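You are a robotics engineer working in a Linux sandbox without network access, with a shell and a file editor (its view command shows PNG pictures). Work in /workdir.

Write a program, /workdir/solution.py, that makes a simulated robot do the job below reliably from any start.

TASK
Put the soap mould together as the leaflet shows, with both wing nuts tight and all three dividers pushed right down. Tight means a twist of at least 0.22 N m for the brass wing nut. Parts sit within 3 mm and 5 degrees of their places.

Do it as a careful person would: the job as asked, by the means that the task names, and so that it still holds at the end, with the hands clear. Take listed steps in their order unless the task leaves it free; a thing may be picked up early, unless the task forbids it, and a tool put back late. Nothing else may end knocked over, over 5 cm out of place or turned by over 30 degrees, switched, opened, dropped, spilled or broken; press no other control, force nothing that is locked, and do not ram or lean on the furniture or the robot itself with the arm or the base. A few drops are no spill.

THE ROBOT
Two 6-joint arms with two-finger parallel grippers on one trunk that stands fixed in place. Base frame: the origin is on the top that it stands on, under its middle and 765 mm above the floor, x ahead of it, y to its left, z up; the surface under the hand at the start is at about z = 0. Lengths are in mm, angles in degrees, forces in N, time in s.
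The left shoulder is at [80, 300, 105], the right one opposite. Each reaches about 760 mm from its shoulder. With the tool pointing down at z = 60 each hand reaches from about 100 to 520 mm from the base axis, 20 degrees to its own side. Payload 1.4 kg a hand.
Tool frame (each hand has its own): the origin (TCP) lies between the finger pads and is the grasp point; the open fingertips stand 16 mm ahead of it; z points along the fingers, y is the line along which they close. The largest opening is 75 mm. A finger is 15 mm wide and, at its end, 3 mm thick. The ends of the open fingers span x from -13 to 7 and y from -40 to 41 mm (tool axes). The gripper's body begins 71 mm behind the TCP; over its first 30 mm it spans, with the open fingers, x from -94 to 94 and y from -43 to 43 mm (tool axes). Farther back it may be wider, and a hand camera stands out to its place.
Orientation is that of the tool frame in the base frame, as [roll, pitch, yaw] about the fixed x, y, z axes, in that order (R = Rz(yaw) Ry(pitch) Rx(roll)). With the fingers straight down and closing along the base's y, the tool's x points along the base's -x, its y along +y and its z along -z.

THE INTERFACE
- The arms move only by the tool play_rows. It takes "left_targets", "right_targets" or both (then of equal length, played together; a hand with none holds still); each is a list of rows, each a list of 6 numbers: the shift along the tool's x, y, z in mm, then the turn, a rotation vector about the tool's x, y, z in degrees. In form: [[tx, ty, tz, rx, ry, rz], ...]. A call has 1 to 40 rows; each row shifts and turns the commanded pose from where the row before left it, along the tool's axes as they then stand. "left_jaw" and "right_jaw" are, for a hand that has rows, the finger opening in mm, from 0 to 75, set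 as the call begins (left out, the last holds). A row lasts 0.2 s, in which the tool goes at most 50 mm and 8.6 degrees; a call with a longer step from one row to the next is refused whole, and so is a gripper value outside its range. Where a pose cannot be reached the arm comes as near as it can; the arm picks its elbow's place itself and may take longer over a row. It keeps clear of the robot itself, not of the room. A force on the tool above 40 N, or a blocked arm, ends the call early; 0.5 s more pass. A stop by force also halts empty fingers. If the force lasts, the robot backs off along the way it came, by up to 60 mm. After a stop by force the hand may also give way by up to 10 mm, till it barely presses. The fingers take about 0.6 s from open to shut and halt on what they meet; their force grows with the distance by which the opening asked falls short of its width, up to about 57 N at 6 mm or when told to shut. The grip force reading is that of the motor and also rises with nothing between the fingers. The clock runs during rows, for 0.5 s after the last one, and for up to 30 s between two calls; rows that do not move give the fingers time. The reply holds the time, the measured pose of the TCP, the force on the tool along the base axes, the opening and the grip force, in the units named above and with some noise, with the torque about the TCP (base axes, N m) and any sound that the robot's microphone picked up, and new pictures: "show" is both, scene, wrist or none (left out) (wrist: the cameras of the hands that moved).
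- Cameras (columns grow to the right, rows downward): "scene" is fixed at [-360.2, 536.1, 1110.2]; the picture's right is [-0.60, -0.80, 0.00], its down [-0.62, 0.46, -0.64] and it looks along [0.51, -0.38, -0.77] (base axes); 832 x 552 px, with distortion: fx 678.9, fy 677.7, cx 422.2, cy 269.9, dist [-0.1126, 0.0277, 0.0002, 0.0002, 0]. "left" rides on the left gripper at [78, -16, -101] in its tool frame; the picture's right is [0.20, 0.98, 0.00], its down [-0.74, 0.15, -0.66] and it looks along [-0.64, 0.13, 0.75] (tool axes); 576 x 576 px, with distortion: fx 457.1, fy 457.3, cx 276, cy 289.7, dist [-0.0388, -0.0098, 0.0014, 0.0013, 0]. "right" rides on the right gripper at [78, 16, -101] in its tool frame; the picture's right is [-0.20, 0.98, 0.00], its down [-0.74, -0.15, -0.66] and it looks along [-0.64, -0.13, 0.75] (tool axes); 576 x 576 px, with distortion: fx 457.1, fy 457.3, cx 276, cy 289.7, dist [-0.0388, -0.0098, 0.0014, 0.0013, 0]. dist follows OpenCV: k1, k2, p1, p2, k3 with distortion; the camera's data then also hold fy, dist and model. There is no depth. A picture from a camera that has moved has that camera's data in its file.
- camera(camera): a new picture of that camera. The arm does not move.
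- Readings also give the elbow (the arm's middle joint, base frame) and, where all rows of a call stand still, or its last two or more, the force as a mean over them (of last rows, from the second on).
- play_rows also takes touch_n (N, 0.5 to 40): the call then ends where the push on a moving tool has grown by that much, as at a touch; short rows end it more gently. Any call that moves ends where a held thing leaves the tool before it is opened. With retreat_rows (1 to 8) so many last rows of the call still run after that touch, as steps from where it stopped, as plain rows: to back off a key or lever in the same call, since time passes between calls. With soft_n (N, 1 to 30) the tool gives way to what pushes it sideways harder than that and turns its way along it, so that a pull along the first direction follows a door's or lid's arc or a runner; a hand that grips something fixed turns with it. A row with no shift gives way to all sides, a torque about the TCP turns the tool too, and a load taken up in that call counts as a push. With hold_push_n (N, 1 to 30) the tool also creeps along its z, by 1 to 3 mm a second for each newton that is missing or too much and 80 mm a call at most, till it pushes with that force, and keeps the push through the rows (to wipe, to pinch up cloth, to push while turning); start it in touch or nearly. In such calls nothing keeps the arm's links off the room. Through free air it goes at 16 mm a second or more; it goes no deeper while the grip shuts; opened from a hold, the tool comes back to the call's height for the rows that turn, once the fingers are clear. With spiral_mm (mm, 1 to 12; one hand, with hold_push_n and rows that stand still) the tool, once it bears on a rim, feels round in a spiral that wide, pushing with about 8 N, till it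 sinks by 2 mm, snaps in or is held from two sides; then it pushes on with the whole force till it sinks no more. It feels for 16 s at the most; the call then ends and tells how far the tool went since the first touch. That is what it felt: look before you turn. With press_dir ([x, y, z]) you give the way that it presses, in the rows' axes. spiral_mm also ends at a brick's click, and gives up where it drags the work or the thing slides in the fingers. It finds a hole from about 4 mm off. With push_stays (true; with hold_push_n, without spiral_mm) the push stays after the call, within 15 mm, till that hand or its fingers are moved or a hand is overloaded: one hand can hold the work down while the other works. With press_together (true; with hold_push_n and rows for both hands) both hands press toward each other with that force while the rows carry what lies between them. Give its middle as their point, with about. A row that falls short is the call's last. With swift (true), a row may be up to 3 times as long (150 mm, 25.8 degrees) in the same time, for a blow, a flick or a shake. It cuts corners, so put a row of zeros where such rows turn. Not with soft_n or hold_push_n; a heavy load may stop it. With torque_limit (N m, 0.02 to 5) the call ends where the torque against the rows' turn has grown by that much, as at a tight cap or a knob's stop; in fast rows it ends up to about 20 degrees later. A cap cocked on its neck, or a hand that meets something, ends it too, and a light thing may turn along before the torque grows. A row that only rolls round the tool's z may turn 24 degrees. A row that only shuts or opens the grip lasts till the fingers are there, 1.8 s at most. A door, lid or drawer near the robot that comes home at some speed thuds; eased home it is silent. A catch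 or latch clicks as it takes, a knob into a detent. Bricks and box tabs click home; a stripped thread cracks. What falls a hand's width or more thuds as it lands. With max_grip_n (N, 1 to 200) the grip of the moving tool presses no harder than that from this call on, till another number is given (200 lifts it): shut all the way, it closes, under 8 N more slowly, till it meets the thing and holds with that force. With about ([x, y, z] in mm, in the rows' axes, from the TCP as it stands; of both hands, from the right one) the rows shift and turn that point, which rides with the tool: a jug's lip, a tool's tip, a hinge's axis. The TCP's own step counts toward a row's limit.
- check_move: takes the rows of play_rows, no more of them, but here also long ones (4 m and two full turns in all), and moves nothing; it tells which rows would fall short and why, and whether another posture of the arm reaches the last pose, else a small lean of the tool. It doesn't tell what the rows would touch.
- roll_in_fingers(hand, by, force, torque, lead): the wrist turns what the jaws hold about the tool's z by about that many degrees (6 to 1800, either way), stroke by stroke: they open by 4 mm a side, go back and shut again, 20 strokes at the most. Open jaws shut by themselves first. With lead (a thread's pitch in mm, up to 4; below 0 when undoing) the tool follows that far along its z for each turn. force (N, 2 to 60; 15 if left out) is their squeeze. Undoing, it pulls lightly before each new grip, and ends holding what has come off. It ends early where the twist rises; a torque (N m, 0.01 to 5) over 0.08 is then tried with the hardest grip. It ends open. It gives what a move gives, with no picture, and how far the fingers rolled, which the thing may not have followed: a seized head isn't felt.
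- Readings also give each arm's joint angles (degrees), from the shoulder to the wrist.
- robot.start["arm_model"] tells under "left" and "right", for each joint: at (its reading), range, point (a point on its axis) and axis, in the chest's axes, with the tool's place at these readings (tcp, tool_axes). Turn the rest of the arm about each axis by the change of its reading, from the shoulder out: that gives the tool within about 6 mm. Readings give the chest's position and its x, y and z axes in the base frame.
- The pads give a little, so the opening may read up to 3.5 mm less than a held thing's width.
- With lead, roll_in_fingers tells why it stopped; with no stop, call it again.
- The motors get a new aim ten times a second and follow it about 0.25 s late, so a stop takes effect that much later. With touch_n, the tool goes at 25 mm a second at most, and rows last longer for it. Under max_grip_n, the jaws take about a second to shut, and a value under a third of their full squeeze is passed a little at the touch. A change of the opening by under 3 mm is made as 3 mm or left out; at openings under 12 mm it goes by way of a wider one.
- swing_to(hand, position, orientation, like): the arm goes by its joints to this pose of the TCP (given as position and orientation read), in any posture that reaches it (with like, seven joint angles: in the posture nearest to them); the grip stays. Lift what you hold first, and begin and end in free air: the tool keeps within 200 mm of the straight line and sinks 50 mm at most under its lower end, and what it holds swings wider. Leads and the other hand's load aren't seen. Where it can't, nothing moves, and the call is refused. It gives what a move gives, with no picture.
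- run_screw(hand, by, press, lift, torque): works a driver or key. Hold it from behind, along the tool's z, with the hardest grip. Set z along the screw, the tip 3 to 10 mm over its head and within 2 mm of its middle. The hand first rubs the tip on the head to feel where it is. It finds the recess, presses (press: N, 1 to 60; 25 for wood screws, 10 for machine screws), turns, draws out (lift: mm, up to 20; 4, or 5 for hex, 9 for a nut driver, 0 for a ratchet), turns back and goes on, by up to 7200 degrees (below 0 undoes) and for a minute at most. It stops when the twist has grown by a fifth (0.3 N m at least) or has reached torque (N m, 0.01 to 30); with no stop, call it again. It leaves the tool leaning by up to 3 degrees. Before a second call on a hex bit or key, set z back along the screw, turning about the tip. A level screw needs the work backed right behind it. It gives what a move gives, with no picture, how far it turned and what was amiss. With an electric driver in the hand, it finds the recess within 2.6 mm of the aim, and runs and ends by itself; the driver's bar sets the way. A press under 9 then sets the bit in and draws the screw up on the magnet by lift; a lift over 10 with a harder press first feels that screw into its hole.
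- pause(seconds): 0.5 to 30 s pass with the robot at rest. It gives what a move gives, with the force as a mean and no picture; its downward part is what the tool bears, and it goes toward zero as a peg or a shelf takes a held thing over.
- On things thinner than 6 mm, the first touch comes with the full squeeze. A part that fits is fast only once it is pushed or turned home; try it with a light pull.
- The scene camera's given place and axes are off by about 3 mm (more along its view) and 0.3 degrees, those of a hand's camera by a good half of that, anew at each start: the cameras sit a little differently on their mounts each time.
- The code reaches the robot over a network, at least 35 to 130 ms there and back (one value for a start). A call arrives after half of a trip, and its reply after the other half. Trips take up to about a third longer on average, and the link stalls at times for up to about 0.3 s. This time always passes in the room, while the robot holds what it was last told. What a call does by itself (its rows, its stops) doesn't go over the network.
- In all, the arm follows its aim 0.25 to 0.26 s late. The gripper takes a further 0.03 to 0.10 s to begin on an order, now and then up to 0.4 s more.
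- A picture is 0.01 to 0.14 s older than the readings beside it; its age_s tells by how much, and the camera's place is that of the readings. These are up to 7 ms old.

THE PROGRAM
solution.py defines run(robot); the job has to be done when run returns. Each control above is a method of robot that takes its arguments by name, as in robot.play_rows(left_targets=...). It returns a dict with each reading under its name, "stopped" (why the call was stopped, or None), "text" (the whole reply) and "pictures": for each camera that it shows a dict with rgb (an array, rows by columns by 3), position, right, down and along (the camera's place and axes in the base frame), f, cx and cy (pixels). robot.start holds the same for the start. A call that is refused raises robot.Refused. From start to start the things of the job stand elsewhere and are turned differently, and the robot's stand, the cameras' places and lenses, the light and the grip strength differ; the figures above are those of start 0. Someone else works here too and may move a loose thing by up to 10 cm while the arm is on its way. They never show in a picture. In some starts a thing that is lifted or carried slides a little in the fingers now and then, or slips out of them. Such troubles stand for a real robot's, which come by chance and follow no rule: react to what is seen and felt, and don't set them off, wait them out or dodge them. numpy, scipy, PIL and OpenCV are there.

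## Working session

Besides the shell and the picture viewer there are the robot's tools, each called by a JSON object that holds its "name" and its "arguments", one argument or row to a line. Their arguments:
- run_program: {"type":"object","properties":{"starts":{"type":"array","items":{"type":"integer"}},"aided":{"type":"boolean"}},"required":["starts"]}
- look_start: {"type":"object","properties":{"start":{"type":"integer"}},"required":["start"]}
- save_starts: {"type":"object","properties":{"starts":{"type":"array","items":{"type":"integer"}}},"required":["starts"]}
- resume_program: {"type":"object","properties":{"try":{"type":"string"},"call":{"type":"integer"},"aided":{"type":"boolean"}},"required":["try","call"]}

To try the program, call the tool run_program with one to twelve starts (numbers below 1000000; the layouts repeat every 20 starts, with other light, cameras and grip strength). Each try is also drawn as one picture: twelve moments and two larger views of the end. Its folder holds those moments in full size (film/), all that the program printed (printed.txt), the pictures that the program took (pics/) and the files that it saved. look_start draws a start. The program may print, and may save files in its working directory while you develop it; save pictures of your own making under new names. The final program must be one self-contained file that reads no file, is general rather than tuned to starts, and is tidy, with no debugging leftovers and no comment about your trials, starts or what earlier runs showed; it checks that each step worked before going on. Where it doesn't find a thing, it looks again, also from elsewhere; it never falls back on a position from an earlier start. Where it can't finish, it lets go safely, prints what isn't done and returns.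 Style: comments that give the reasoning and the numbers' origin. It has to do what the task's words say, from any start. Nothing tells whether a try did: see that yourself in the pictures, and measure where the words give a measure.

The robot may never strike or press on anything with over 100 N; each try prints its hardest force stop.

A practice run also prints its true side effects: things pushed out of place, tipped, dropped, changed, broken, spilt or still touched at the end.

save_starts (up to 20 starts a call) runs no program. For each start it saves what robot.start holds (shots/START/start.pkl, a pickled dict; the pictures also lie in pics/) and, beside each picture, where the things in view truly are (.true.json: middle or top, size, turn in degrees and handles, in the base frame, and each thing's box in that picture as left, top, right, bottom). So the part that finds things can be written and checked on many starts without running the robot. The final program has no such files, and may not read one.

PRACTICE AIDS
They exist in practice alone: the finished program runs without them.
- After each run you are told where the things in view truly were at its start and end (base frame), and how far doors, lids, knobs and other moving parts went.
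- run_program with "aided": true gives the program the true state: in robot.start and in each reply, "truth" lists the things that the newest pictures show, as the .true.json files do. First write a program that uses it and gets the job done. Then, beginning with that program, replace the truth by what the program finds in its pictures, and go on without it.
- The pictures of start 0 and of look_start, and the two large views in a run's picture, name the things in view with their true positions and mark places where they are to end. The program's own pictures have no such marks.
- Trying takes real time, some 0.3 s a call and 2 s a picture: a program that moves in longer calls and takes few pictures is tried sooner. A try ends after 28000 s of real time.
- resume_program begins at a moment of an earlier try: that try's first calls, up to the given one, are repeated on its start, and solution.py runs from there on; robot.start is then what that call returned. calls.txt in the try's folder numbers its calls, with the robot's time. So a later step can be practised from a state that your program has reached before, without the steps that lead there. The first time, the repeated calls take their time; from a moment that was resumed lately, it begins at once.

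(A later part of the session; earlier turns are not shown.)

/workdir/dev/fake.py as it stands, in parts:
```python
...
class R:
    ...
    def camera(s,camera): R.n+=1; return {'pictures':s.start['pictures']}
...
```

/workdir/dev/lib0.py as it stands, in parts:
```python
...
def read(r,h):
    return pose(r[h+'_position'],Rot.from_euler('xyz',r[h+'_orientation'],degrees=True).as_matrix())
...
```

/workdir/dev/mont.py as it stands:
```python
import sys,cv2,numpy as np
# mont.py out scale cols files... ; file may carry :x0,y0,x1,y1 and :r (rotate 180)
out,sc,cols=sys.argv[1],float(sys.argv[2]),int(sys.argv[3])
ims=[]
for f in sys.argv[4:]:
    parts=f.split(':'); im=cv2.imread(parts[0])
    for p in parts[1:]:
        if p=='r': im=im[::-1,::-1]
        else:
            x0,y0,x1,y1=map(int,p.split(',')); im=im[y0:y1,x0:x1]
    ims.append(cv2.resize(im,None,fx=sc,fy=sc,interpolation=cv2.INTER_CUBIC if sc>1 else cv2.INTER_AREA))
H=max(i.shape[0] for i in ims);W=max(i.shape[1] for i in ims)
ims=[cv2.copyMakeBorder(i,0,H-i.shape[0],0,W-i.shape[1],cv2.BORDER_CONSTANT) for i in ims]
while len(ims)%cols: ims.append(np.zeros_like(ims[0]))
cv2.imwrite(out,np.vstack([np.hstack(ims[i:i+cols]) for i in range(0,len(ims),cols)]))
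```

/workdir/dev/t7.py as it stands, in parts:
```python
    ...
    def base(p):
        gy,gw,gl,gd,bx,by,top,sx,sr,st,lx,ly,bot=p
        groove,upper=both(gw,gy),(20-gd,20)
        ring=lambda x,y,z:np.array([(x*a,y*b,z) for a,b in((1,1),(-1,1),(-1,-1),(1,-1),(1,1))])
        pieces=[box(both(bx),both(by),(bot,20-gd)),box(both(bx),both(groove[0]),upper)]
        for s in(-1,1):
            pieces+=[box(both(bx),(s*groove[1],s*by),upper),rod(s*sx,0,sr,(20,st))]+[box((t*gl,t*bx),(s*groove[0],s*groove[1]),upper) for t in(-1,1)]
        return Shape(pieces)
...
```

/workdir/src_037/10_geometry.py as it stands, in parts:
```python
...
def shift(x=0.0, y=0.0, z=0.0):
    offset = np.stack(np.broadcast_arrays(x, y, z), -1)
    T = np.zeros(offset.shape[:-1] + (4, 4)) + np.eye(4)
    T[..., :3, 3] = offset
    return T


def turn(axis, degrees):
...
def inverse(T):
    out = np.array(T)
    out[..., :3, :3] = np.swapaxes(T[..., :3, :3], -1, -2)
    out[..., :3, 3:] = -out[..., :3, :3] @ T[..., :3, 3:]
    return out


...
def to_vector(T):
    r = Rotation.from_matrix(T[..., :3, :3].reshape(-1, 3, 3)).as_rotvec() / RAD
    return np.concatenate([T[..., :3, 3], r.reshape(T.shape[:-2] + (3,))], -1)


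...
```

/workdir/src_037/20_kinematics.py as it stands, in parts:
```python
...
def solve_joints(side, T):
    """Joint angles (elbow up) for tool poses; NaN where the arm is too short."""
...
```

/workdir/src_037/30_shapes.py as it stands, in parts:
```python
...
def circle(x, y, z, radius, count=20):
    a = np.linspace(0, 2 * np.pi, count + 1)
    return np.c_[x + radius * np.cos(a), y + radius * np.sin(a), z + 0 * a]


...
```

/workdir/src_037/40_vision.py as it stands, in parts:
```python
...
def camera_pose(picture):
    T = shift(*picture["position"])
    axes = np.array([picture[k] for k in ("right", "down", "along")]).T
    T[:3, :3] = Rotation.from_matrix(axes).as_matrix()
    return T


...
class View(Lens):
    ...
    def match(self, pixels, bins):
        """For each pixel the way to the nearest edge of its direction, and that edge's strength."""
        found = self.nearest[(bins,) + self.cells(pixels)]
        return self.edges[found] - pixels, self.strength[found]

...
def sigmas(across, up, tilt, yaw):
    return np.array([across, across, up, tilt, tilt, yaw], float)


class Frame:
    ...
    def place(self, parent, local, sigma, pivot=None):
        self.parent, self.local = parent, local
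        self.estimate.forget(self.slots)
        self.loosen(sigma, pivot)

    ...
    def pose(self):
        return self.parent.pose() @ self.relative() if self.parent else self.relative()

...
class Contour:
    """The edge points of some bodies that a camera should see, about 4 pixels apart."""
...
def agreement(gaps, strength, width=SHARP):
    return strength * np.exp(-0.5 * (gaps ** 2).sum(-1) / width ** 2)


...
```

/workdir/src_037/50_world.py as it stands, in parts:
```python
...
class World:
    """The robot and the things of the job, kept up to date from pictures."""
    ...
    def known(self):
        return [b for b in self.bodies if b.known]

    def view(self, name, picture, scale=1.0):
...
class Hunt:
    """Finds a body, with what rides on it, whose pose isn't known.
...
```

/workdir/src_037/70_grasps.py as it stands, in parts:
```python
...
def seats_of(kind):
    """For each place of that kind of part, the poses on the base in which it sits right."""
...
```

```bash
cd /workdir && cat src/60_arm.py; for d in runs/03[3-6]_start*; do echo -n "$(basename $d) $(grep END $d/log.txt | cut -d' ' -f2,5) $(tail -1 $d/printed.txt | cut -c1-12); "; done
```

```text
# ----------------------------------------------------------------------------
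# Moving without touching anything
# ----------------------------------------------------------------------------

class Trouble(Exception):
    """A step didn't work out. The job looks again and retries, or gives up."""


class NoWay(Trouble):
    """A move was found to be impossible before it began."""


class Terrain:
    """A map of the heights of the known things. The hands always come from above, so it is enough."""

    CORNER, CELLS = np.array([-260.0, -760.0]), (1040, 1520)      # cells of 1 mm

    def __init__(self, bodies):
        pieces = [apply(b.pose(), p) for b in bodies for p in b.shape.pieces] + MAST[:1] + FOOT_PLATES
        self.heights = np.zeros(self.CELLS, np.float32)
        for piece in sorted(pieces, key=lambda p: p[:, 2].max()):
            outline = cv2.convexHull(np.rint((piece[:, :2] - self.CORNER)[:, ::-1] * 16).astype(np.int32))
            cv2.fillConvexPoly(self.heights, outline, float(piece[:, 2].max()), shift=4)
        self.widened = {0: self.heights}

    def under(self, points, margin=0):
        """The greatest height within margin of each point."""
        if margin not in self.widened:
            self.widened[margin] = cv2.dilate(self.heights, np.ones((2 * margin + 1,) * 2, np.uint8))
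        cells = np.fmin(np.fmax(points[..., :2] - self.CORNER + 0.5, 0), np.array(self.CELLS) - 1)
        i, j = np.moveaxis(cells.astype(int), -1, 0)
        return self.widened[margin][i, j]

    def hits(self, points, margin, above=None):
        return (points[..., 2] < self.under(points, margin) + (margin if above is None else above)).any(-1)


def outline_points(pieces, step):
    """Corners of the pieces, and points along their edges."""
    ends = np.array([e[:2] for p in pieces for e in hull_edges(ConvexHull(p))])
    points = [np.linspace(a, b, int(norm(b - a) / step) + 2) for a, b in ends]
    return np.unique(np.vstack(points).round(1), axis=0)


# The pads' front edge stands at x = 7, says the brief: a little ahead of the finger that the camera sees.
FINGER_POINTS = np.vstack([outline_points(FINGER[:3], 7), outline_points(FINGER[3:], 22), box([7], (0.3, 3), (16, 8, 0))])
PALM_POINTS = np.vstack([box(np.linspace(-94, 8, 6), np.linspace(-45, 45, 5), [-69]), outline_points(PALM[1:], 60)])
CAMERA_POINTS = {side: outline_points(camera_pieces(side), 25) for side in (1, -1)}


def hand_points(side, opening):
    finger = FINGER_POINTS + (0, opening / 2, 0)
    return np.vstack([finger, finger * (1, -1, 1), PALM_POINTS, CAMERA_POINTS[side]])


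def hand_balls(side, tool, opening, load=()):
    """Balls that cover a hand, its camera, and the points of what it holds (tool axes)."""
    y = opening / 2 + 8
    balls = [(-44, 0, -170, 45), (-44, 0, -115, 42), (85, -16 * side, -110, 33), (30, 0, -123, 25)]
    balls += [(x, s * (y + dy), z, r) for s in (-1, 1)
              for x, dy, z, r in ((-4, -5, 3, 17), (-18, 0, -26, 28), (-15, 6, -65, 30), (-65, 6, -68, 33))]
    balls = np.array(balls + [(*point, 12) for point in load])
    return apply(tool, balls[:, :3]), balls[:, 3]


def gap_between(these, those):
    (a, radii), (b, others) = these, those
    squares = (a * a).sum(-1)[..., None] + (b * b).sum(-1)[..., None, :] - 2 * a @ np.swapaxes(b, -1, -2)
    return (np.sqrt(np.abs(squares)) - radii[:, None] - others).min((-1, -2))


MAST_BALLS = (np.vstack([np.linspace((0, 0, 60), (-162, 0, 545), 12), [(-125, 0, 625)]]), np.r_[48, [32] * 11, 115])


class Arm:
    """Moves one arm. All poses given to it are true ones; it turns them into the robot's own readings."""

    PARKED = np.array([-5.0, 2, 78, 75, 90, 0])     # high over its own board, with the hand drawn in
    NOTHING = np.array([[0, 0, -60.0]])             # a point between the fingers stands for no load

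    def __init__(self, robot, world, name):
        self.robot, self.world, self.name = robot, world, name
        self.limb, self.side = world.limbs[name], world.limbs[name].side
        self.other = None
        self.aim = self.limb.read       # where the present command would bring the free arm to rest, as read
        self.jaw = self.limb.opening
        self.load, self.grip = None, 0.0    # what it holds, and the opening at which it took that
        self.imagined = None
        self.refused = np.zeros((0, 6))     # postures that lately didn't work out
        self.barred = np.zeros((0, 6))      # postures that the robot never allows
        self.random = np.random.default_rng(1)

    def pose(self):
        return self.limb.tool.pose()

    def play(self, aims, jaw=None, lag=30, **options):
        """Plays rows through these poses (as read), and tells why it was stopped, if it was.

        lag is how far (mm) the soft arm may stay behind without anything being amiss.
        """
        if jaw is not None and jaw != self.jaw:
            self.jaw = options[self.name + "_jaw"] = float(np.clip(jaw, 0, 75))
        if apart(self.aim, aims[0])[1] > 8.4:       # a row may turn by 8.6 degrees at most
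            aims = [between(self.aim, aims[0], 0.5), *aims]
        aims = np.array(aims)
        for i in range(0, len(aims), 40):
            some = aims[i:i + 40]
            rows = to_vector(inverse(np.concatenate([[self.aim], some[:-1]])) @ some)
            reply = self.robot.play_rows(**{self.name + "_targets": rows.tolist()}, **options)
            for limb in self.world.limbs.values():
                limb.note(reply)
            lacking = re.findall(r"short by ([\d.]+) mm", str([reply[key] for key in reply if "out of reach" in key]))
            short = not reply["stopped"] and (any(float(mm) > 1 for mm in lacking) or apart(some[-1], self.limb.read)[0] > lag)
            # A call that ends early leaves the command where the tool is.
            self.aim = self.limb.read if reply["stopped"] or short else some[-1]
            self.check_grip()
            self.other.check_grip()
            if short:
                self.shun(solve_joints(self.side, some[-1]))
                raise Trouble(f"the {self.name} arm fell short")
            if reply["stopped"]:
                return reply["stopped"]
        return None

    def move(self, aims, jaw=None, **options):
        """The same where no stop is to be expected."""
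        stopped = self.play(aims, jaw, **options)
        if stopped:
            raise Trouble(f"the {self.name} arm was stopped: {stopped}")

    def check_grip(self):
        """The thinnest part holds the fingers 3 mm apart, so they close by more than half of that if it slips out."""
        part, opening = self.load, self.limb.opening
        if part and opening < self.grip - 1.8:
            if opening > 1.5:
                self.grip, part.known = opening, False
                raise Trouble(f"the {part.kind} twisted in the fingers")
            part.place(None, part.pose(), np.zeros(6))
            part.known, self.load = False, None
            raise Trouble(f"the {part.kind} slipped from the fingers")

    def as_read(self, poses):
        q = self.limb.solve(poses)
        if (joint_margin(q) < -0.5).any():
            raise NoWay(f"the {self.name} arm can't reach there")
        return chain(self.side, q)[-1]

    def steps(self, goal, step=25.0, angle=6.0):
        """Poses on the straight way from the present aim to a true pose."""
        goal = self.as_read(goal)
        distance, turned = apart(self.aim, goal)
        count = int(max(distance / step, turned / angle)) + 1
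        return between(self.aim, goal, np.arange(1, count + 1) / count)

    def learn_rest(self):
        """In free air: friction leaves the arm about 1 mm off at random, sag more steadily; take half of it in."""
        distance, turned = apart(self.aim, self.limb.read)
        self.aim = between(self.aim, self.limb.read, 0.5 if distance < 3 and turned < 1 else 0.85)

    def go(self, goal, within=None, step=15.0):
        """Goes straight to a pose; with `within`, it tries until it is that near (mm) or rests on something."""
        before = self.limb.force[2]
        for _ in range(4 if within else 1):
            self.move(self.steps(goal, step))
            # Friction alone changes the reading by up to 6 N.
            if self.limb.force[2] > max(before, 0) + 8:
                break
            self.learn_rest()
            distance, turned = apart(goal, self.pose())
            if within is None or (distance < within and turned < within / 2):
                break

    def bear_down(self):
        """Presses straight down, with nearly the 40 N that would end a call, till nothing gives; then it eases off.

        A push fit takes up to 25 N, and the joints' friction adds to the reading. The arm gives 1 mm for 1 to 3 N.
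        """
        for _ in range(20):
            height, deeper = self.pose()[2, 3], np.clip((36 - self.limb.force[2]) / 3, 1.5, 7)
            dev("   press", self.pose()[:3, 3], self.limb.force, deeper)  # dev
            if self.play(shift(z=np.linspace(0, -deeper, 4)[1:]) @ self.aim, lag=70) or norm(self.limb.force) > 37:
                break
            if self.limb.force[2] > 32 and height - self.pose()[2, 3] < 0.4 * deeper:
                break
        dev("   pressed", self.pose()[:3, 3], self.limb.force)  # dev
        self.play(self.steps(shift(z=-2) @ self.pose(), 4))

    def set_jaw(self, opening):
        self.play([self.aim], opening)

    @contextlib.contextmanager
    def holding(self, points):
        """For planning: reckons with these points in the hand (tool axes), or with None as an empty hand."""
        self.imagined = self.NOTHING if points is None else points
        try:
            yield
        finally:
            self.imagined = None

    def load_points(self, count):
        points = self.imagined
        if points is None:
            points = apply(self.load.relative(), self.load.shape.points) if self.load else self.NOTHING
        return points[::len(points) // count + 1]

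    def balls(self, q, opening=None):
        """Balls that cover the links, and balls that cover the hand with its load."""
        frames = self.limb.frames(q)
        opening = max(self.limb.opening, self.jaw) if opening is None else opening
        return arm_balls(frames), hand_balls(self.side, frames[-1], opening, self.load_points(24))

    def own_gap(self, q, opening=None):
        """The room that the hand has from its own arm (but for the last links), and either from the camera's mast."""
        (centres, radii), hand = self.balls(q, opening)
        return np.minimum.reduce([gap_between(hand, (centres[..., :-5, :], radii[:-5])),
                                  gap_between(hand, MAST_BALLS), gap_between((centres, radii), MAST_BALLS)])

    def load_gap(self, q):
        """The same for the thing in the hand, which the robot doesn't know of."""
        frames, points = self.limb.frames(q), self.load_points(24)
        (centres, radii), load = arm_balls(frames), (apply(frames[-1], points), np.full(len(points), 8.0))
        return np.minimum(gap_between(load, (centres[..., :-5, :], radii[:-5])), gap_between(load, MAST_BALLS))

    def link_gap(self, q, terrain):
        """The room under the links; the wrist's motor comes lowest."""
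        centres, radii = arm_balls(self.limb.frames(q))
        return np.min([(centres[..., 6:, 2] - share * radii[6:] - terrain.under(centres[..., 6:, :], reach)).min(-1)
                       for share, reach in ((1, 22), (0.7, 45))], 0)

    def shun(self, q):
        self.refused = np.vstack([self.refused, np.nan_to_num(q)])

    def shuns(self, q):
        """Whether postures are like one that didn't work out."""
        return (np.abs(q[..., None, :] - np.vstack([self.refused, self.barred])).max(-1) < 7).any(-1)

    def gap_to_other(self, q, posture=None, opening=None):
        """The room between this arm and the other one, as that stands or in a given posture."""
        others = self.other.balls(self.other.limb.joints.q if posture is None else posture)
        return np.minimum.reduce([gap_between(a, b) for a in self.balls(q, opening) for b in others])

    def crowding(self, q, terrain, opening, alone=False):
        """For postures: 0 with ample room, 1 where it gets close to something, 2 where it may touch.

        With `alone`, the other arm is taken to be parked, for it can be sent away.
        """
        points = apply(self.limb.frames(q)[-1], np.vstack([hand_points(self.side, opening), self.load_points(250)]))
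        gap = np.minimum.reduce([4 + 0.7 * self.own_gap(q, opening), self.load_gap(q), self.link_gap(q, terrain),
                                 self.gap_to_other(q, self.PARKED if alone else None) - 8])
        return np.where(terrain.hits(points, 5) | (gap < 4), 2, terrain.hits(points, 18) | (gap < 20))

    def terrain(self, without=None):
        carried = (self.load, self.other.load, without)
        return Terrain([b for b in self.world.known() if b not in carried])

    def along(self, corners, step, angle):
        """Postures along straight joint moves through the corners, at most that far apart."""
        path = [corners[0]]
        for a, b in zip(corners, corners[1:]):
            tools = chain(self.side, np.linspace(a, b, 9))[-1]
            distances, angles = apart(tools[:-1], tools[1:])
            count = int(8 * max(distances.max() / step, angles.max() / angle)) + 1
            path += list(np.linspace(a, b, count + 1)[1:])

    def route(self, goal, opening):
        """The shortest of some ways to a posture, with room to spare; the detours lift the hand at either end."""
        start, terrain = self.limb.joints.q, self.terrain()

        def lifted(q, degrees, joints):
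            return np.clip(q + degrees * np.array([0, *joints, 0, 0]), LOWER + 3, UPPER - 3)

        # By the shoulder, or by the elbow, which also takes the hand away from the upper arm.
        lifts = [(-1, 0, 1), (-1, 0, 0), (0, -1, 0.5)]
        ways = [[start, goal]]
        ways += [[start, lifted(start, a, joints), lifted(goal, b, joints), goal]
                 for a, b in ((5, 5), (12, 12), (0, 14), (14, 0), (22, 22), (34, 34)) for joints in lifts]
        plain = len(ways)
        for joints in lifts * 17:
            a, b, c = self.random.uniform(0, 30, 3)
            middle = lifted((start + goal) / 2 + self.random.normal(0, (15, 8, 15, 15, 15, 30)), c + 10, joints)
            ways.append([start, lifted(start + self.random.normal(0, 2, 6), a, joints), middle, lifted(goal, b, joints), goal])
        best, refusals = (np.inf, None), 0
        for number, corners in enumerate(ways):
            path = self.along(corners, 9, 3)
            if len(path) >= best[0] or (number >= plain and best[1] is not None):
                continue
            crowding = self.crowding(path, terrain, opening)
            # It may have to begin in a tight spot, so the first steps are only made costly.
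            cost = len(path) + 8 * (crowding ** 2).sum()
            shunned = self.shuns(path)
            if cost < best[0] and not (crowding[3:] == 2).any() and not (shunned[1:] > shunned[:-1]).any():
                if self.objection(path):
                    refusals += 1
                else:
                    best = (cost, corners)
                if refusals > 6:
                    break
        return best[1]

    def objection(self, path):
        """Asks the robot about the way through these postures. Returns why it would fall short, or an empty text."""
        aims = chain(self.side, path[np.linspace(0, len(path) - 1, min(len(path), 40)).astype(int)])[-1]
        rows = to_vector(inverse(np.concatenate([[self.aim], aims[:-1]])) @ aims)
        return self.robot.check_move(**{self.name + "_targets": rows.tolist()})["text"].partition("fall short")[2]

    def require(self, q):
        """Makes sure that the arm can take a posture at all, and sends the other arm out of the way."""
        if joint_margin(q) < 0:
            raise NoWay(f"the {self.name} arm can't reach there")
        way = np.linspace(self.limb.joints.q, q, 13)[1:]
        if self.gap_to_other(way).min() < 30 and not self.other.load and not np.array_equal(q, self.PARKED):
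            with contextlib.suppress(NoWay):
                self.other.park()
        if self.own_gap(q) < 35 and "no clear posture" in self.objection(way):
            self.barred = np.vstack([self.barred, q])
            raise NoWay(f"the {self.name} arm would come too near the robot")

    def travel(self, q, jaw=None):
        """Goes to a posture by a free way."""
        self.require(q)
        opening = self.limb.opening if self.load else max(self.limb.opening, self.jaw if jaw is None else jaw)
        corners = self.route(q, opening)
        if corners is None and not (self.other.parked() or self.other.load or np.array_equal(q, self.PARKED)):
            self.other.park()
            corners = self.route(q, opening)
        if corners is None:
            self.shun(q)
            raise NoWay(f"the {self.name} arm finds no free way")
        # Well under the rows' limits: gentle enough that the soft arm stays on its path.
        self.move(chain(self.side, self.along(corners, 28, 7)[1:])[-1], jaw)
        self.learn_rest()

    def parked(self):
        return np.abs(self.limb.joints.q - self.PARKED).max() < 4

    def park(self):
        if not self.parked():
            self.refused = self.refused[np.abs(self.refused - self.PARKED).max(1) > 7]
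            self.travel(self.PARKED)

    def rise_clear(self):
        """Rises until the hand and its load are clear of all things."""
        terrain, points = self.terrain(), np.vstack([hand_points(self.side, self.limb.opening), self.load_points(250)])
        with contextlib.suppress(NoWay):
            for _ in range(5):
                if terrain.hits(apply(self.pose(), points), 8):
                    self.go(shift(z=20) @ self.pose(), step=7)

    def snap(self, watch=()):
        """Takes a picture with this hand's camera and corrects the estimate by it."""
        self.picture = self.robot.camera(camera=self.name)["pictures"][self.name]
        return self.world.see(self.world.view(self.name, self.picture), watch)

    def viewpoint(self, target, bodies=(), distance=220.0, unlike=(), keep_off=()):
        """A posture from which the camera sees the bodies well, with the target point between the open fingers.

        It differs from the ways of looking in `unlike`, and leaves the other arm room for the postures keep_off.
        """
        yaw, pitch, far = grid(np.arange(-180, 180, 15.0), (-15, 0, 12, 25, 40, 55), distance * np.array([0.85, 1, 1.2, 1.45]))
        turns, mount = turn(Z, yaw) @ turn(Y, -pitch) @ DOWN, self.limb.camera.relative()
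        # 12 degrees off the camera's axis, away from the gripper's body.
        ahead = apply(mount, far[:, None] * unit(np.array([0, -0.22, 1])))
        tools = shift(*(target - (turns[:, :3, :3] @ ahead[..., None])[..., 0]).T) @ turns
        q = self.limb.solve(tools)
        good = np.flatnonzero((joint_margin(q) > 4) & ~self.shuns(q))
        good = good[self.crowding(q[good], self.terrain(), 75, alone=not keep_off and not self.other.load) == 0]
        for posture in keep_off:
            good = good[self.gap_to_other(q[good], posture, 75) > 25]
        if not len(good):
            return None
        tools, q, far = tools[good], q[good], far[good]
        ways = unit(target - (tools @ mount)[:, :3, 3])
        merit = (distance / np.maximum(far, distance)) ** 1.5 * np.exp(-norm(q - self.limb.joints.q, axis=1) / 500)
        for way in unlike:
            merit *= 1 - 0.9 * np.exp(-(norm(ways - way, axis=1) / 0.5) ** 2)
        if not bodies:
            return q[np.argmax(merit * ways[:, 2] ** 2)]
        best, known, lens = (0, None), self.world.known(), self.limb.lens
        for _ in range(14):
            i = np.argmax(merit)
            camera = tools[i] @ mount
            lens.block(*robot_outline(self.limb, self.other.limb, camera, tools[i], 75))
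            c = Contour(lens, camera, bodies, known)
            # What counts is the body that shows least, and then the first one.
            shown = np.bincount(c.owner, c.weights, len(bodies))
            best = max(best, (merit[i] * shown[0] * min(shown.min(), 40), q[i]), key=lambda b: b[0])
            merit = np.where(norm(ways - ways[i], axis=1) < 0.25, 0, merit)
            if not merit.any():
                break
        return best[1]

    def look_at(self, target, bodies, distance, unlike=(), keep_off=()):
        """Takes a picture from such a viewpoint, watching the first body. Returns the verdicts, or None if it can't."""
        for _ in range(3):
            q = self.viewpoint(target, bodies, distance, unlike, keep_off)
            if q is None:
                break
            try:
                self.travel(q, 75)
            except NoWay:
                dev("  no way to a viewpoint", self.name, q)  # dev
                continue
            return self.snap(bodies[:1])
        return None

    def line_of_sight(self, target):
        return unit(target - self.limb.camera.pose()[:3, 3])

033_start18  -42.4 1.01 [; 034_start20 1024s 2151s The mould is; 034_start21 1032s 2113s The mould is; 034_start22 963s 2031s The mould is; 034_start23 1266s 2237s Not done: nu; 034_start24 1039s 2103s The mould is; 034_start25 850s 1825s The mould is; 034_start26 952s 2026s The mould is; 034_start28 817s 1757s The mould is; 035_start18  -1.0 0.52 [-; 036_start23 341s 764s Not done: si; 036_start27 1214s 2145s The mould is; 036_start29 231s 555s Not done: si; 036_start30 2129s 3631s Not done: lo; 036_start31 255s 620s Not done: si; 036_start32 1310s 2422s Not done: lo; 036_start33 440s 949s Not done: si; 036_start34 1146s 2142s The mould is; 036_start35 1227s 2289s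 The mould is; 036_start36 1052s 1862s Not done: lo; grep: runs/033_start18/log.txt: No such file or directory
grep: runs/035_start18/log.txt: No such file or directory
```

{"name": "save_starts", "arguments": {
  "starts": [39]
}}

```text
shots/39: start.pkl, pics/000_scene.true.json, pics/000_right.true.json, pics/000_left.true.json
```

```bash
cd /workdir && cat src/40_vision.py; cat runs/037_start39/pics/703_left.json; echo; cat dev/t40.py
```

```text
# ----------------------------------------------------------------------------
# Pictures
# ----------------------------------------------------------------------------

BINS = 12                       # edge directions told apart, 15 degrees each


def camera_pose(picture):
    T = shift(*picture["position"])
    axes = np.array([picture[k] for k in ("right", "down", "along")]).T
    T[:3, :3] = Rotation.from_matrix(axes).as_matrix()
    return T


def bin_of(tangents):
    """The direction bin of the normal to these directions in a picture."""
    return np.rint(np.arctan2(tangents[..., 0], -tangents[..., 1]) * BINS / np.pi).astype(int) % BINS


class Lens:
    """A camera without its distortion, and what the robot hides from it."""

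    def __init__(self, picture, scale=1.0):
        self.size = np.rint(np.array(picture["rgb"].shape[1::-1]) * scale).astype(int)
        self.focal = np.array([picture["f"], picture.get("fy", picture["f"])]) * scale
        self.centre = (np.array([picture["cx"], picture["cy"]]) + 0.5) * scale - 0.5
        self.blocked = np.full(self.size[::-1], np.inf, np.float32)

    def project(self, points):
        return points[..., :2] / np.maximum(points[..., 2:], 1.0) * self.focal + self.centre

    def cells(self, pixels):
        u, v = np.moveaxis(np.clip(pixels + 0.5, 0, self.size - 1).astype(int), -1, 0)
        return v, u

    def block(self, pieces, balls=()):
        """Marks what lies behind these pieces and balls (camera axes) as hidden, and the rim too."""
        shapes = [(p[:, 2].mean(), cv2.convexHull(self.project(p).clip(-3000, 3000).astype(np.int32)))
                  for p in pieces if p[:, 2].max() > 15 and p[:, 2].min() > -25]
        for centre, radius in balls:
            if centre[2] > radius + 20:
                ring = circle(*centre, radius * norm(centre) / centre[2], 12)
                shapes.append((centre[2], self.project(ring).clip(-3000, 3000).astype(np.int32)))
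        self.blocked[:] = np.inf
        for depth, outline in sorted(shapes, key=lambda s: -s[0]):
            cv2.fillConvexPoly(self.blocked, outline, max(float(depth) - 25, 0.0))
        self.blocked[[0, -1]] = self.blocked[:, [0, -1]] = 0
        self.blocked = cv2.erode(self.blocked, np.ones((9, 9), np.uint8))

    def shows(self, pixels, depths):
        return (depths > 20) & (depths < self.blocked[self.cells(pixels)])


class View(Lens):
    """A picture with its edges, arranged to give the nearest one of any direction at once."""

    def __init__(self, picture, camera, scale=1.0):
        super().__init__(picture, scale)
        self.picture, self.camera = picture, camera
        K = np.array([[picture["f"], 0, picture["cx"]], [0, picture.get("fy", picture["f"]), picture["cy"]], [0, 0, 1]])
        rgb = cv2.undistort(np.ascontiguousarray(picture["rgb"]), K, np.array(picture.get("dist", np.zeros(5)), float))
        self.rgb = cv2.resize(rgb, tuple(map(int, self.size)), interpolation=cv2.INTER_AREA)
        self.smooth = cv2.GaussianBlur(self.rgb.astype(np.float32), (0, 0), 0.8)
        self.colours = None
        self.find_edges()

    def find_edges(self):
        gx, gy = (cv2.Sobel(self.smooth, cv2.CV_32F, i, 1 - i) / 8 for i in (1, 0))
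        xx, xy, yy = ((a * b).sum(2) for a, b in ((gx, gx), (gx, gy), (gy, gy)))
        angle = 0.5 * np.arctan2(cv2.GaussianBlur(2 * xy, (0, 0), 1.2), cv2.GaussianBlur(xx - yy, (0, 0), 1.2))
        c, s = np.cos(angle), np.sin(angle)
        slope = np.sqrt(np.maximum(xx * c * c + 2 * xy * c * s + yy * s * s, 0))
        v, u = np.indices(slope.shape, np.float32)
        before, after = (cv2.remap(slope, u + k * c, v + k * s, cv2.INTER_LINEAR) for k in (-1, 1))
        # The flattest quarter of the picture tells how grainy this camera is.
        floor = max(2.0, 2.5 * np.percentile(slope, 25))
        ridge = (slope > floor) & (slope >= before) & (slope > after)
        peak, before, after = slope[ridge], before[ridge], after[ridge]
        fine = 0.5 * (after - before) / (2 * peak - before - after)
        # Entry 0 stands for "no edge at all".
        self.edges = np.vstack([[-1e4, -1e4], np.c_[u[ridge] + fine * c[ridge], v[ridge] + fine * s[ridge]]]).astype(np.float32)
        self.strength = np.r_[0, peak ** 2 / (peak ** 2 + (2 * floor) ** 2)].astype(np.float32)
        rows, columns = np.nonzero(ridge)
        self.nearest = np.zeros((BINS,) + slope.shape, np.int32)
        for k in range(BINS):
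            chosen = np.flatnonzero(np.abs(np.sin(angle[ridge] - k * np.pi / BINS)) < np.sin(15 * RAD))
            if len(chosen):
                free = np.ones(slope.shape, np.uint8)
                free[rows[chosen], columns[chosen]] = 0
                labels = cv2.distanceTransformWithLabels(free, cv2.DIST_L2, 3, labelType=cv2.DIST_LABEL_PIXEL)[1]
                self.nearest[k] = chosen[labels - 1] + 1

    def match(self, pixels, bins):
        """For each pixel the way to the nearest edge of its direction, and that edge's strength."""
        found = self.nearest[(bins,) + self.cells(pixels)]
        return self.edges[found] - pixels, self.strength[found]

    def classes(self):
        """For each of COLOURS a map: above 0 where the picture has that colour, else -0.5."""
        if self.colours is None:
            # Ratios don't depend on shade; their ranges leave room for a camera's colour cast.
            r, g, b = np.moveaxis(np.log(self.smooth + 4), -1, 0)
            red, yellow = r - g, g - b
            found = np.array([(red > 0.1) & (yellow > 0.15),
                              (red < 0.15) & (red > -0.3) & (yellow > -0.02) & (yellow < 0.4) & (g < np.log(165)),
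                              (red < -0.12) & (yellow < 0.02),
                              (np.abs(red) < 0.16) & (np.abs(yellow) < 0.16) & (g > np.log(120)),
                              (yellow > 0.45) & (yellow > red + 0.33)])
            # The table is wood too, so that colour proves little.
            self.colours = np.where(found, np.float32([0.1, 0.5, 0.5, 0.5, 0.5])[:, None, None], np.float32(-0.5))
        return self.colours

    def colour_match(self, points, colours):
        """How well points (camera axes) have their materials' colours; 0 where they are hidden."""
        pixels = self.project(points)
        return self.shows(pixels, points[..., 2]) * self.classes()[(colours,) + self.cells(pixels)]


# ----------------------------------------------------------------------------
# The estimate. The arms' readings are off by degrees and the fits are tight to
# half a millimetre, so everything is measured from pictures: one Kalman filter
# holds small corrections to a tree of frames (arms, cameras, things), and each
# picture corrects all of them by the edges that it shows.
# ----------------------------------------------------------------------------

class Estimate:
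    SIZE = 176

    def __init__(self):
        self.mean = np.zeros(self.SIZE)
        self.spread = np.zeros((self.SIZE, self.SIZE))      # the covariance
        self.used = 0

    def allot(self, count):
        self.used += count
        return slice(self.used - count, self.used)

    def forget(self, slots, keep=0.0):
        self.mean[slots] *= keep
        self.spread[slots] *= keep
        self.spread[:, slots] *= keep


def sigmas(across, up, tilt, yaw):
    return np.array([across, across, up, tilt, tilt, yaw], float)


class Frame:
    """A pose: that of the parent frame, then a given one, then an estimated correction."""

    def __init__(self, estimate, parent=None, local=None, sigma=(0,) * 6):
        self.estimate, self.slots = estimate, estimate.allot(6)
        self.place(parent, shift() if local is None else local, sigma)

    def place(self, parent, local, sigma, pivot=None):
        self.parent, self.local = parent, local
        self.estimate.forget(self.slots)
        self.loosen(sigma, pivot)

    def loosen(self, sigma, pivot=None):
        """Adds doubt, given about a frame in the parent (else in the parent's axes, about this origin)."""
        A = adjoint(inverse(self.local) @ (shift(*self.local[:3, 3]) if pivot is None else pivot)) * sigma
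        self.estimate.spread[self.slots, self.slots] += A @ A.T

    def relative(self):
        return self.local @ to_pose(self.estimate.mean[self.slots])

    def pose(self):
        return self.parent.pose() @ self.relative() if self.parent else self.relative()

    def motion(self):
        """6 x SIZE: how this frame moves, in the outer axes, with each entry of the estimate."""
        M = self.parent.motion() if self.parent else np.zeros((6, Estimate.SIZE))
        M[:, self.slots] += adjoint(self.pose())
        return M

    def rides_on(self, other):
        return self is other or (self.parent is not None and self.parent.rides_on(other))


class Joints(Frame):
    """An arm's hand, from its joint readings plus each joint's offset, scale error and sag."""

    def __init__(self, estimate, side):
        self.estimate, self.side, self.q = estimate, side, None
        self.parent = Frame(estimate, sigma=sigmas(3, 3, 0.5, 0.5))
        self.slots = estimate.allot(18)
        # The brief gives 2 to 6 degrees at the hand; fixed offsets make most of that.
        estimate.spread[self.slots, self.slots] = np.diag([2.2 ** 2] * 6 + [0.8 ** 2] * 12)

    @staticmethod
    def terms(q):
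        """6 x 18 for each posture: what each entry of the estimate adds to each joint."""
        T = np.zeros(q.shape + (18,))
        six = np.arange(6)
        T[..., six, six] = 1
        T[..., six, six + 6] = (q - (30, 10, 90, 80, 90, 0)) / 90
        # Each link's weight bends the joints before it, by the sine of its lean.
        leans = np.sin((np.cumsum(q[..., 1:4], -1) - (0, 14, 0)) * RAD)
        T[..., [1, 1, 2, 1, 2, 3], six + 12] = leans[..., [0, 1, 1, 2, 2, 2]]
        return T

    def true(self, q):
        return q + self.terms(q) @ self.estimate.mean[self.slots]

    def relative(self):
        return chain(self.side, self.true(self.q))[-1]

    def motion(self):
        M = self.parent.motion()
        turns = joint_motions(self.side, chain(self.side, self.true(self.q)))
        M[:, self.slots] += adjoint(self.parent.pose()) @ turns @ self.terms(self.q)
        return M


class Body(Frame):
    def __init__(self, estimate, kind, shape=None):
        super().__init__(estimate)
        self.kind, self.shape = kind, shape or SHAPES[kind]
        self.known = False      # whether its pose is known well enough to look for its edges
        self.suspect = False    # whether a picture showed its place plainly, and it wasn't there
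        self.seat = None        # the number of the place in the mould where it stands
        self.home = False       # whether it is also pressed or screwed right down there
        self.fast = False       # whether a thread or another part holds it on the base

    def middle(self):
        return apply(self.pose(), self.shape.middle[None])[0]

    def doubt(self):
        """In mm: how well its place is known if all else were known exactly."""
        spread, own = self.estimate.spread, np.zeros(Estimate.SIZE, bool)
        own[self.slots] = True
        link = spread[own][:, ~own]
        left = spread[own][:, own] - link @ np.linalg.solve(spread[~own][:, ~own] + 1e-6 * np.eye((~own).sum()), link.T)
        return np.sqrt(np.diag(left)[:3].max().clip(0))


class Screen:
    """Bodies as things that hide others from a camera."""

    def __init__(self, camera, bodies):
        poses = [inverse(camera) @ b.pose() for b in bodies]
        self.items = [(b.shape, inverse(T), apply(T, b.shape.middle[None])[0]) for b, T in zip(bodies, poses)]

    def visible(self, points):
        """The numbers of those points (camera axes) that no body hides."""
        keep, rays = np.arange(len(points)), unit(points)
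        for shape, back, middle in self.items:
            near = np.flatnonzero(middle @ middle - (rays[keep] @ middle) ** 2 < shape.radius ** 2)
            if len(near):
                keep = np.delete(keep, near[shape.hides(back[:3, 3], apply(back, points[keep[near]]))])
        return keep


def skin_in_sight(camera, bodies, screens):
    """The bodies' surface points that no screen hides (camera axes), and their colours."""
    points = np.vstack([apply(inverse(camera) @ b.pose(), b.shape.skin) for b in bodies])
    keep = Screen(camera, screens).visible(points)
    return points[keep], np.concatenate([b.shape.colours for b in bodies])[keep]


class Contour:
    """The edge points of some bodies that a camera should see, about 4 pixels apart."""

    def __init__(self, lens, camera, bodies, screens, anywhere=False):
        parts = [(np.zeros((0, 3)), np.zeros((0, 2)), np.zeros(0, int), np.zeros(0, int))]
        for number, body in enumerate(bodies):
            shape, T = body.shape, inverse(camera) @ body.pose()
            i = shape.facing(inverse(T)[:3, 3])
            points = apply(T, shape.points[i])
            pixels = lens.project(points)
            tangents = lens.project(apply(T, shape.points[i] + shape.tangents[i])) - pixels
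            stride = np.rint(4 / np.maximum(norm(tangents, axis=1) * shape.spacing[i], 0.1)).clip(1)
            keep = (anywhere | lens.shows(pixels, points[:, 2])) & (i % stride == 0)
            parts.append((points[keep], unit(tangents[keep]), shape.edge[i[keep]], np.full(keep.sum(), number)))
        parts = [np.concatenate(p) for p in zip(*parts)]
        keep = Screen(camera, screens).visible(parts[0])
        self.points, tangents, edges, self.owner = (p[keep] for p in parts)
        self.pixels, self.depths = lens.project(self.points), self.points[:, 2]
        self.normals, self.bins = tangents[:, ::-1] * (-1, 1), bin_of(tangents)
        # Points on one edge share their errors, so a long edge counts less than its length.
        _, edges, counts = np.unique(edges * len(bodies) + self.owner, return_inverse=True, return_counts=True)
        self.weights = (counts[edges] + 4.0) ** -0.5

    def rates(self, lens, camera, bodies):
        """n x 2 x SIZE: how the points' pixels move with each entry of the estimate."""
        x, y, z = self.points.T
        o = np.zeros_like(z)
        along = np.array([[1 / z, o, -x / z ** 2], [o, 1 / z, -y / z ** 2]]).transpose(2, 0, 1) * lens.focal[:, None]
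        rates = np.concatenate([along, np.cross(self.points[:, None], along) * RAD], 2)
        out = np.zeros((len(z), 2, Estimate.SIZE))
        into_camera, own = adjoint(inverse(camera.pose())), camera.motion()
        for number in np.unique(self.owner):
            mine = self.owner == number
            out[mine] = rates[mine] @ (into_camera @ (bodies[number].motion() - own))
        return out


SHARP = 1.2         # pixels: how far a right model's edges lie from the picture's
CHANCE = 0.25       # how well a wrong pose matches on average, on this grainy table


def agreement(gaps, strength, width=SHARP):
    return strength * np.exp(-0.5 * (gaps ** 2).sum(-1) / width ** 2)


class Fit:
    """Fits the estimate to one picture. It works in z, the change counted in standard deviations."""

    def __init__(self, estimate, view, bodies, screens, spread=None):
        self.estimate, self.view, self.bodies, self.screens = estimate, view, list(bodies), screens
        values, vectors = np.linalg.eigh(estimate.spread if spread is None else spread)
        self.root = (vectors * np.sqrt(values.clip(0)))[:, values > 1e-9]
        self.prior, self.z = estimate.mean.copy(), np.zeros(self.root.shape[1])
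        self.random = np.random.default_rng(0)
        self.move(0)

    def move(self, step):
        self.z = self.z + step
        self.estimate.mean = self.prior + self.root @ self.z
        self.contour = c = Contour(self.view, self.view.camera.pose(), self.bodies, self.screens)
        self.rates = c.rates(self.view, self.view.camera, self.bodies) @ self.root

    def equations(self, chosen, step, width=SHARP):
        """The normal equations for a further step, from the prior and the chosen points."""
        c, rates = self.contour, self.rates[chosen]
        gaps, strength = self.view.match(c.pixels[chosen] + rates @ step, c.bins[chosen])
        weights = c.weights[chosen] * strength / width ** 2 / (1 + 0.5 * (gaps ** 2).sum(1) / width ** 2) ** 2
        across = np.einsum("nik,ni->nk", rates, c.normals[chosen])
        return (np.eye(len(step)) + across.T @ (across * weights[:, None]),
                across.T @ (weights * (gaps * c.normals[chosen]).sum(1)) - self.z - step)

    def polish(self, widths=(2.0, 1.5, SHARP, SHARP, SHARP)):
        step = np.zeros_like(self.z)
        for width in widths:
            step = step + np.linalg.solve(*self.equations(slice(None), step, width))
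        self.move(step)

    def search(self, group, count=3000):
        """Finds the best fit for a group of bodies, among those that the other bodies allow.

        Parallel edges give many false local fits, so it draws many guesses,
        lets the best ones settle, and then does the same round the winner.
        """
        c = self.contour
        mine = np.isin(c.owner, [self.bodies.index(b) for b in group if b in self.bodies])
        if mine.sum() < 8:
            return
        H, g = self.equations(~mine, np.zeros_like(self.z))
        centre, root = np.linalg.solve(H, g), np.linalg.inv(np.linalg.cholesky(H)).T
        i = self.random.permutation(np.flatnonzero(mine))[:320]
        weights = c.weights[i] * mine.sum() / len(i)
        rates = self.rates[i] @ root
        # Only the few directions that move these edges are searched; sizes are in pixels.
        across = np.einsum("nik,ni->nk", rates, c.normals[i])
        squares, ways = np.linalg.eigh(across.T @ across / len(i))
        sizes = np.sqrt(squares[::-1].clip(0))
        if sizes[0] < 0.5:
            return
        ways = ways[:, ::-1][:, :min(12, (sizes > 0.15).sum())]
        rates = (rates @ ways).astype(np.float32)
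        across = np.einsum("nik,ni->nk", rates, c.normals[i])
        # Guesses are counted from the present fit, which lies at `now` in the prior.
        now = -ways.T @ np.linalg.solve(root, centre)

        def evaluate(guesses, width):
            pixels = c.pixels[i].astype(np.float32) + np.tensordot((guesses - now).astype(np.float32), rates, (1, 2))
            gaps, strength = self.view.match(pixels, c.bins[i])
            shown = self.view.shows(pixels, c.depths[i]) * weights
            scores = (shown * (agreement(gaps, strength, width) - CHANCE)).sum(1) - 0.5 * (guesses ** 2).sum(1)
            return scores, gaps, shown * strength

        def settle(guesses, widths):
            for width in widths:
                _, gaps, w = evaluate(guesses, width)
                w = w / width ** 2 / (1 + 0.5 * (gaps ** 2).sum(-1) / width ** 2) ** 2
                H = (w[:, None] * across.T) @ across + np.eye(len(now))
                g = (w * (gaps * c.normals[i]).sum(-1)) @ across - guesses
                guesses = guesses + np.linalg.solve(H, g[..., None])[..., 0]
            return guesses[np.argsort(-evaluate(guesses, 1.5)[0])]

        best = now[None]
        for reach in (1.3, 0.4, 0.15):
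            width = np.clip(0.25 * reach * sizes[0], 1.5, 4.0)
            draws = int(np.clip(40 * reach * sizes[0] ** 1.5, 60, count))
            around = best[self.random.integers(len(best), size=draws)] * (reach < 1)
            # Some guesses differ in a few directions only: that is how a fit slides along its edges.
            varied = self.random.random((draws, len(now))) < (1 if reach > 1 else 0.4)
            guesses = around + np.where(varied, reach, 0.02) * self.random.standard_normal(varied.shape)
            guesses = guesses[np.argsort(-evaluate(guesses, width)[0])[:max(24, draws // 25)]]
            best = settle(np.vstack([best, guesses]), (width, width, 0.7 * width + 0.45, 2.0, 1.5, 1.5))[:6]
        self.move(root @ ways @ (best[0] - now))

    def verdict(self):
        """For each body: the weight of its edges in view, and the share that the picture bears out."""
        c = self.contour
        found = agreement(*self.view.match(c.pixels, c.bins), 1.5)
        shown, met = (np.bincount(c.owner, w, len(self.bodies)) for w in (c.weights, c.weights * found))
        return {b: (s, m / max(s, 1e-9)) for b, s, m in zip(self.bodies, shown, met)}

    def spread(self):
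        """The doubt that is left after this fit."""
        H, _ = self.equations(slice(None), np.zeros_like(self.z))
        return self.root @ np.linalg.solve(H, self.root.T)

    def commit(self):
        self.estimate.spread = self.spread()

    def undo(self):
        self.estimate.mean = self.prior

{"position": [291.1, 0.9, 243.5], "right": [-0.9364, 0.3395, 0.0891], "down": [0.3433, 0.8333, 0.4332], "along": [0.0728, 0.4362, -0.897], "f": 457.1, "cx": 276.0, "cy": 289.7, "fy": 457.3, "dist": [-0.0388, -0.0098, 0.0014, 0.0013, 0], "model": "radial", "age_s": 0.027}
import pickle,glob,sys,re,numpy as np
for d in sorted(glob.glob('runs/%s_start*'%sys.argv[1])):
    R={c:s for c,n,k,s in pickle.load(open(d+'/replies.pkl','rb'))}
    for l in open(d+'/log.txt'):
        w=l.split()
        if len(w)>3 and w[2] in('seated','measured') and w[3]==sys.argv[2]:
            c=int(w[0])
            while not R[c].get('truth'): c-=1
            t=R[c]['truth']; b=[x for x in t if x['name'].endswith('base')][0]
            o=[]
            for x in t:
                if x['name'].startswith(sys.argv[2]) and np.hypot(*np.subtract(x['centre'],b['centre'])[:2])<45:
                    o.append('z%.0f yaw%+.0f tilt%.0f'%(x['centre'][2],(x['yaw']-b['yaw']+45)%90-45,x['tilt']))
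            print(d[5:],' '.join(w[:1]+w[2:]),'|',o)
```

```bash
cd /workdir && cat > dev/t42.py <<'E'
import glob,pickle,json,sys
from PIL import Image
src=''.join(open(f).read() for f in sorted(glob.glob('/workdir/src/*.py')))
exec(src)
np.set_printoptions(precision=1,suppress=True,linewidth=200)
def dev(*a): print(*a)
def checkpoint(*a,**k): pass
start=pickle.load(open('shots/39/start.pkl','rb'))
w=World(start)
mounts={n:inverse(l.read)@camera_pose(start['pictures'][n]) for n,l in w.limbs.items()}
def load(n):
    f=glob.glob('runs/037_start39/pics/%03d_*.png'%n)[0]; name=f.split('_')[-1][:-4]
    p=json.load(open(f[:-3]+'json')); p['rgb']=np.array(Image.open(f).convert('RGB'))
    if name!='scene':
        l=w.limbs[name]; l.read=camera_pose(p)@inverse(mounts[name]); l.joints.q=solve_joints(l.side,l.read); l.opening=75
    return name,p
def overlay(view,fn):
    im=view.rgb[...,::-1].copy(); c=Contour(view,view.camera.pose(),w.known(),w.known()); a=agreement(*view.match(c.pixels,c.bins),1.5)
    for u,k in zip(c.pixels,a): cv2.circle(im,tuple(map(int,np.round(u*16))),11,(255,0,255) if k<.4 else (0,255,0),-1,cv2.LINE_AA,4)
    cv2.imwrite(fn,im)
w.base.place(None,shift(288,79)@turn(Z,85),sigmas(1,.1,.05,.5)); w.base.known=True
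for kind in ('side','end','long','short'):
    for k,b in enumerate(w.of(kind)):
        b.place(w.base,seats_of(kind)[k][0],sigmas(.4,.4,.3,.1)); b.known=True; b.seat=k
near=w.of('short')[0]; near.known=False; near.seat=None
w.limbs['right'].joints.q=Arm.PARKED
for n in (703,707,695,703):
    name,p=load(n); v=w.view(name,p); print(n,{b.kind:np.round(x,2) for b,x in w.see(v).items()})
h=Hunt(w,near); seat=w.base.pose()@seats_of('short')[0][0]
for n in (703,707):
    name,p=load(n); v=w.view(name,p); w.see(v)
    print(h.add(name,p,seat[:3,3]),to_vector(inverse(seat)@near.pose()))
    near.known=True; overlay(v,'v/o%d.png'%n); near.known=False
near.known=True; print(w.see(v,[near])[near],to_vector(inverse(seat)@near.pose()))
E
OPENBLAS_NUM_THREADS=1 python3 dev/t42.py && python3 dev/mont.py v/a.png 1.3 2 v/o703.png v/o707.png
```

```text
703 {'base': array([29.2,  0.6]), 'side': array([11.2,  0.9]), 'end': array([46.8,  0.5]), 'long': array([52. ,  0.7]), 'short': array([23.9,  0.6])}
707 {'base': array([38.6,  0.5]), 'side': array([35.5,  0.7]), 'end': array([45.6,  0.6]), 'long': array([54.4,  0.5]), 'short': array([23.1,  0.8])}
695 {'base': array([57. ,  0.5]), 'side': array([46.7,  0.7]), 'end': array([48.4,  0.5]), 'long': array([45.8,  0.5]), 'short': array([16.6,  0.6])}
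703 {'base': array([29.2,  0.6]), 'side': array([11.2,  0.9]), 'end': array([47.1,  0.5]), 'long': array([51.8,  0.7]), 'short': array([23.9,  0.6])}
  find? short [285.9  47.9  20. ] [285.8  59.   55.1] 17.732210812945787 1 [16.  12.6 11.6  6.4  6.3]
1 [   2.6  -21.3    2.7    4.   -27.5 -177.8]
  find? short [285.9  47.9  20. ] [283.3  59.6  55.9] 161.61303916854138 2 [19.1 18.8 18.2 15.8 15.7]
2 [  3.5  -0.6  68.1 161.6  -0.6   0.6]
(np.float64(30.20818037846697), np.float64(0.37960506268044275)) [  3.5  -0.6  68.1 161.6  -0.6   0.6]
```

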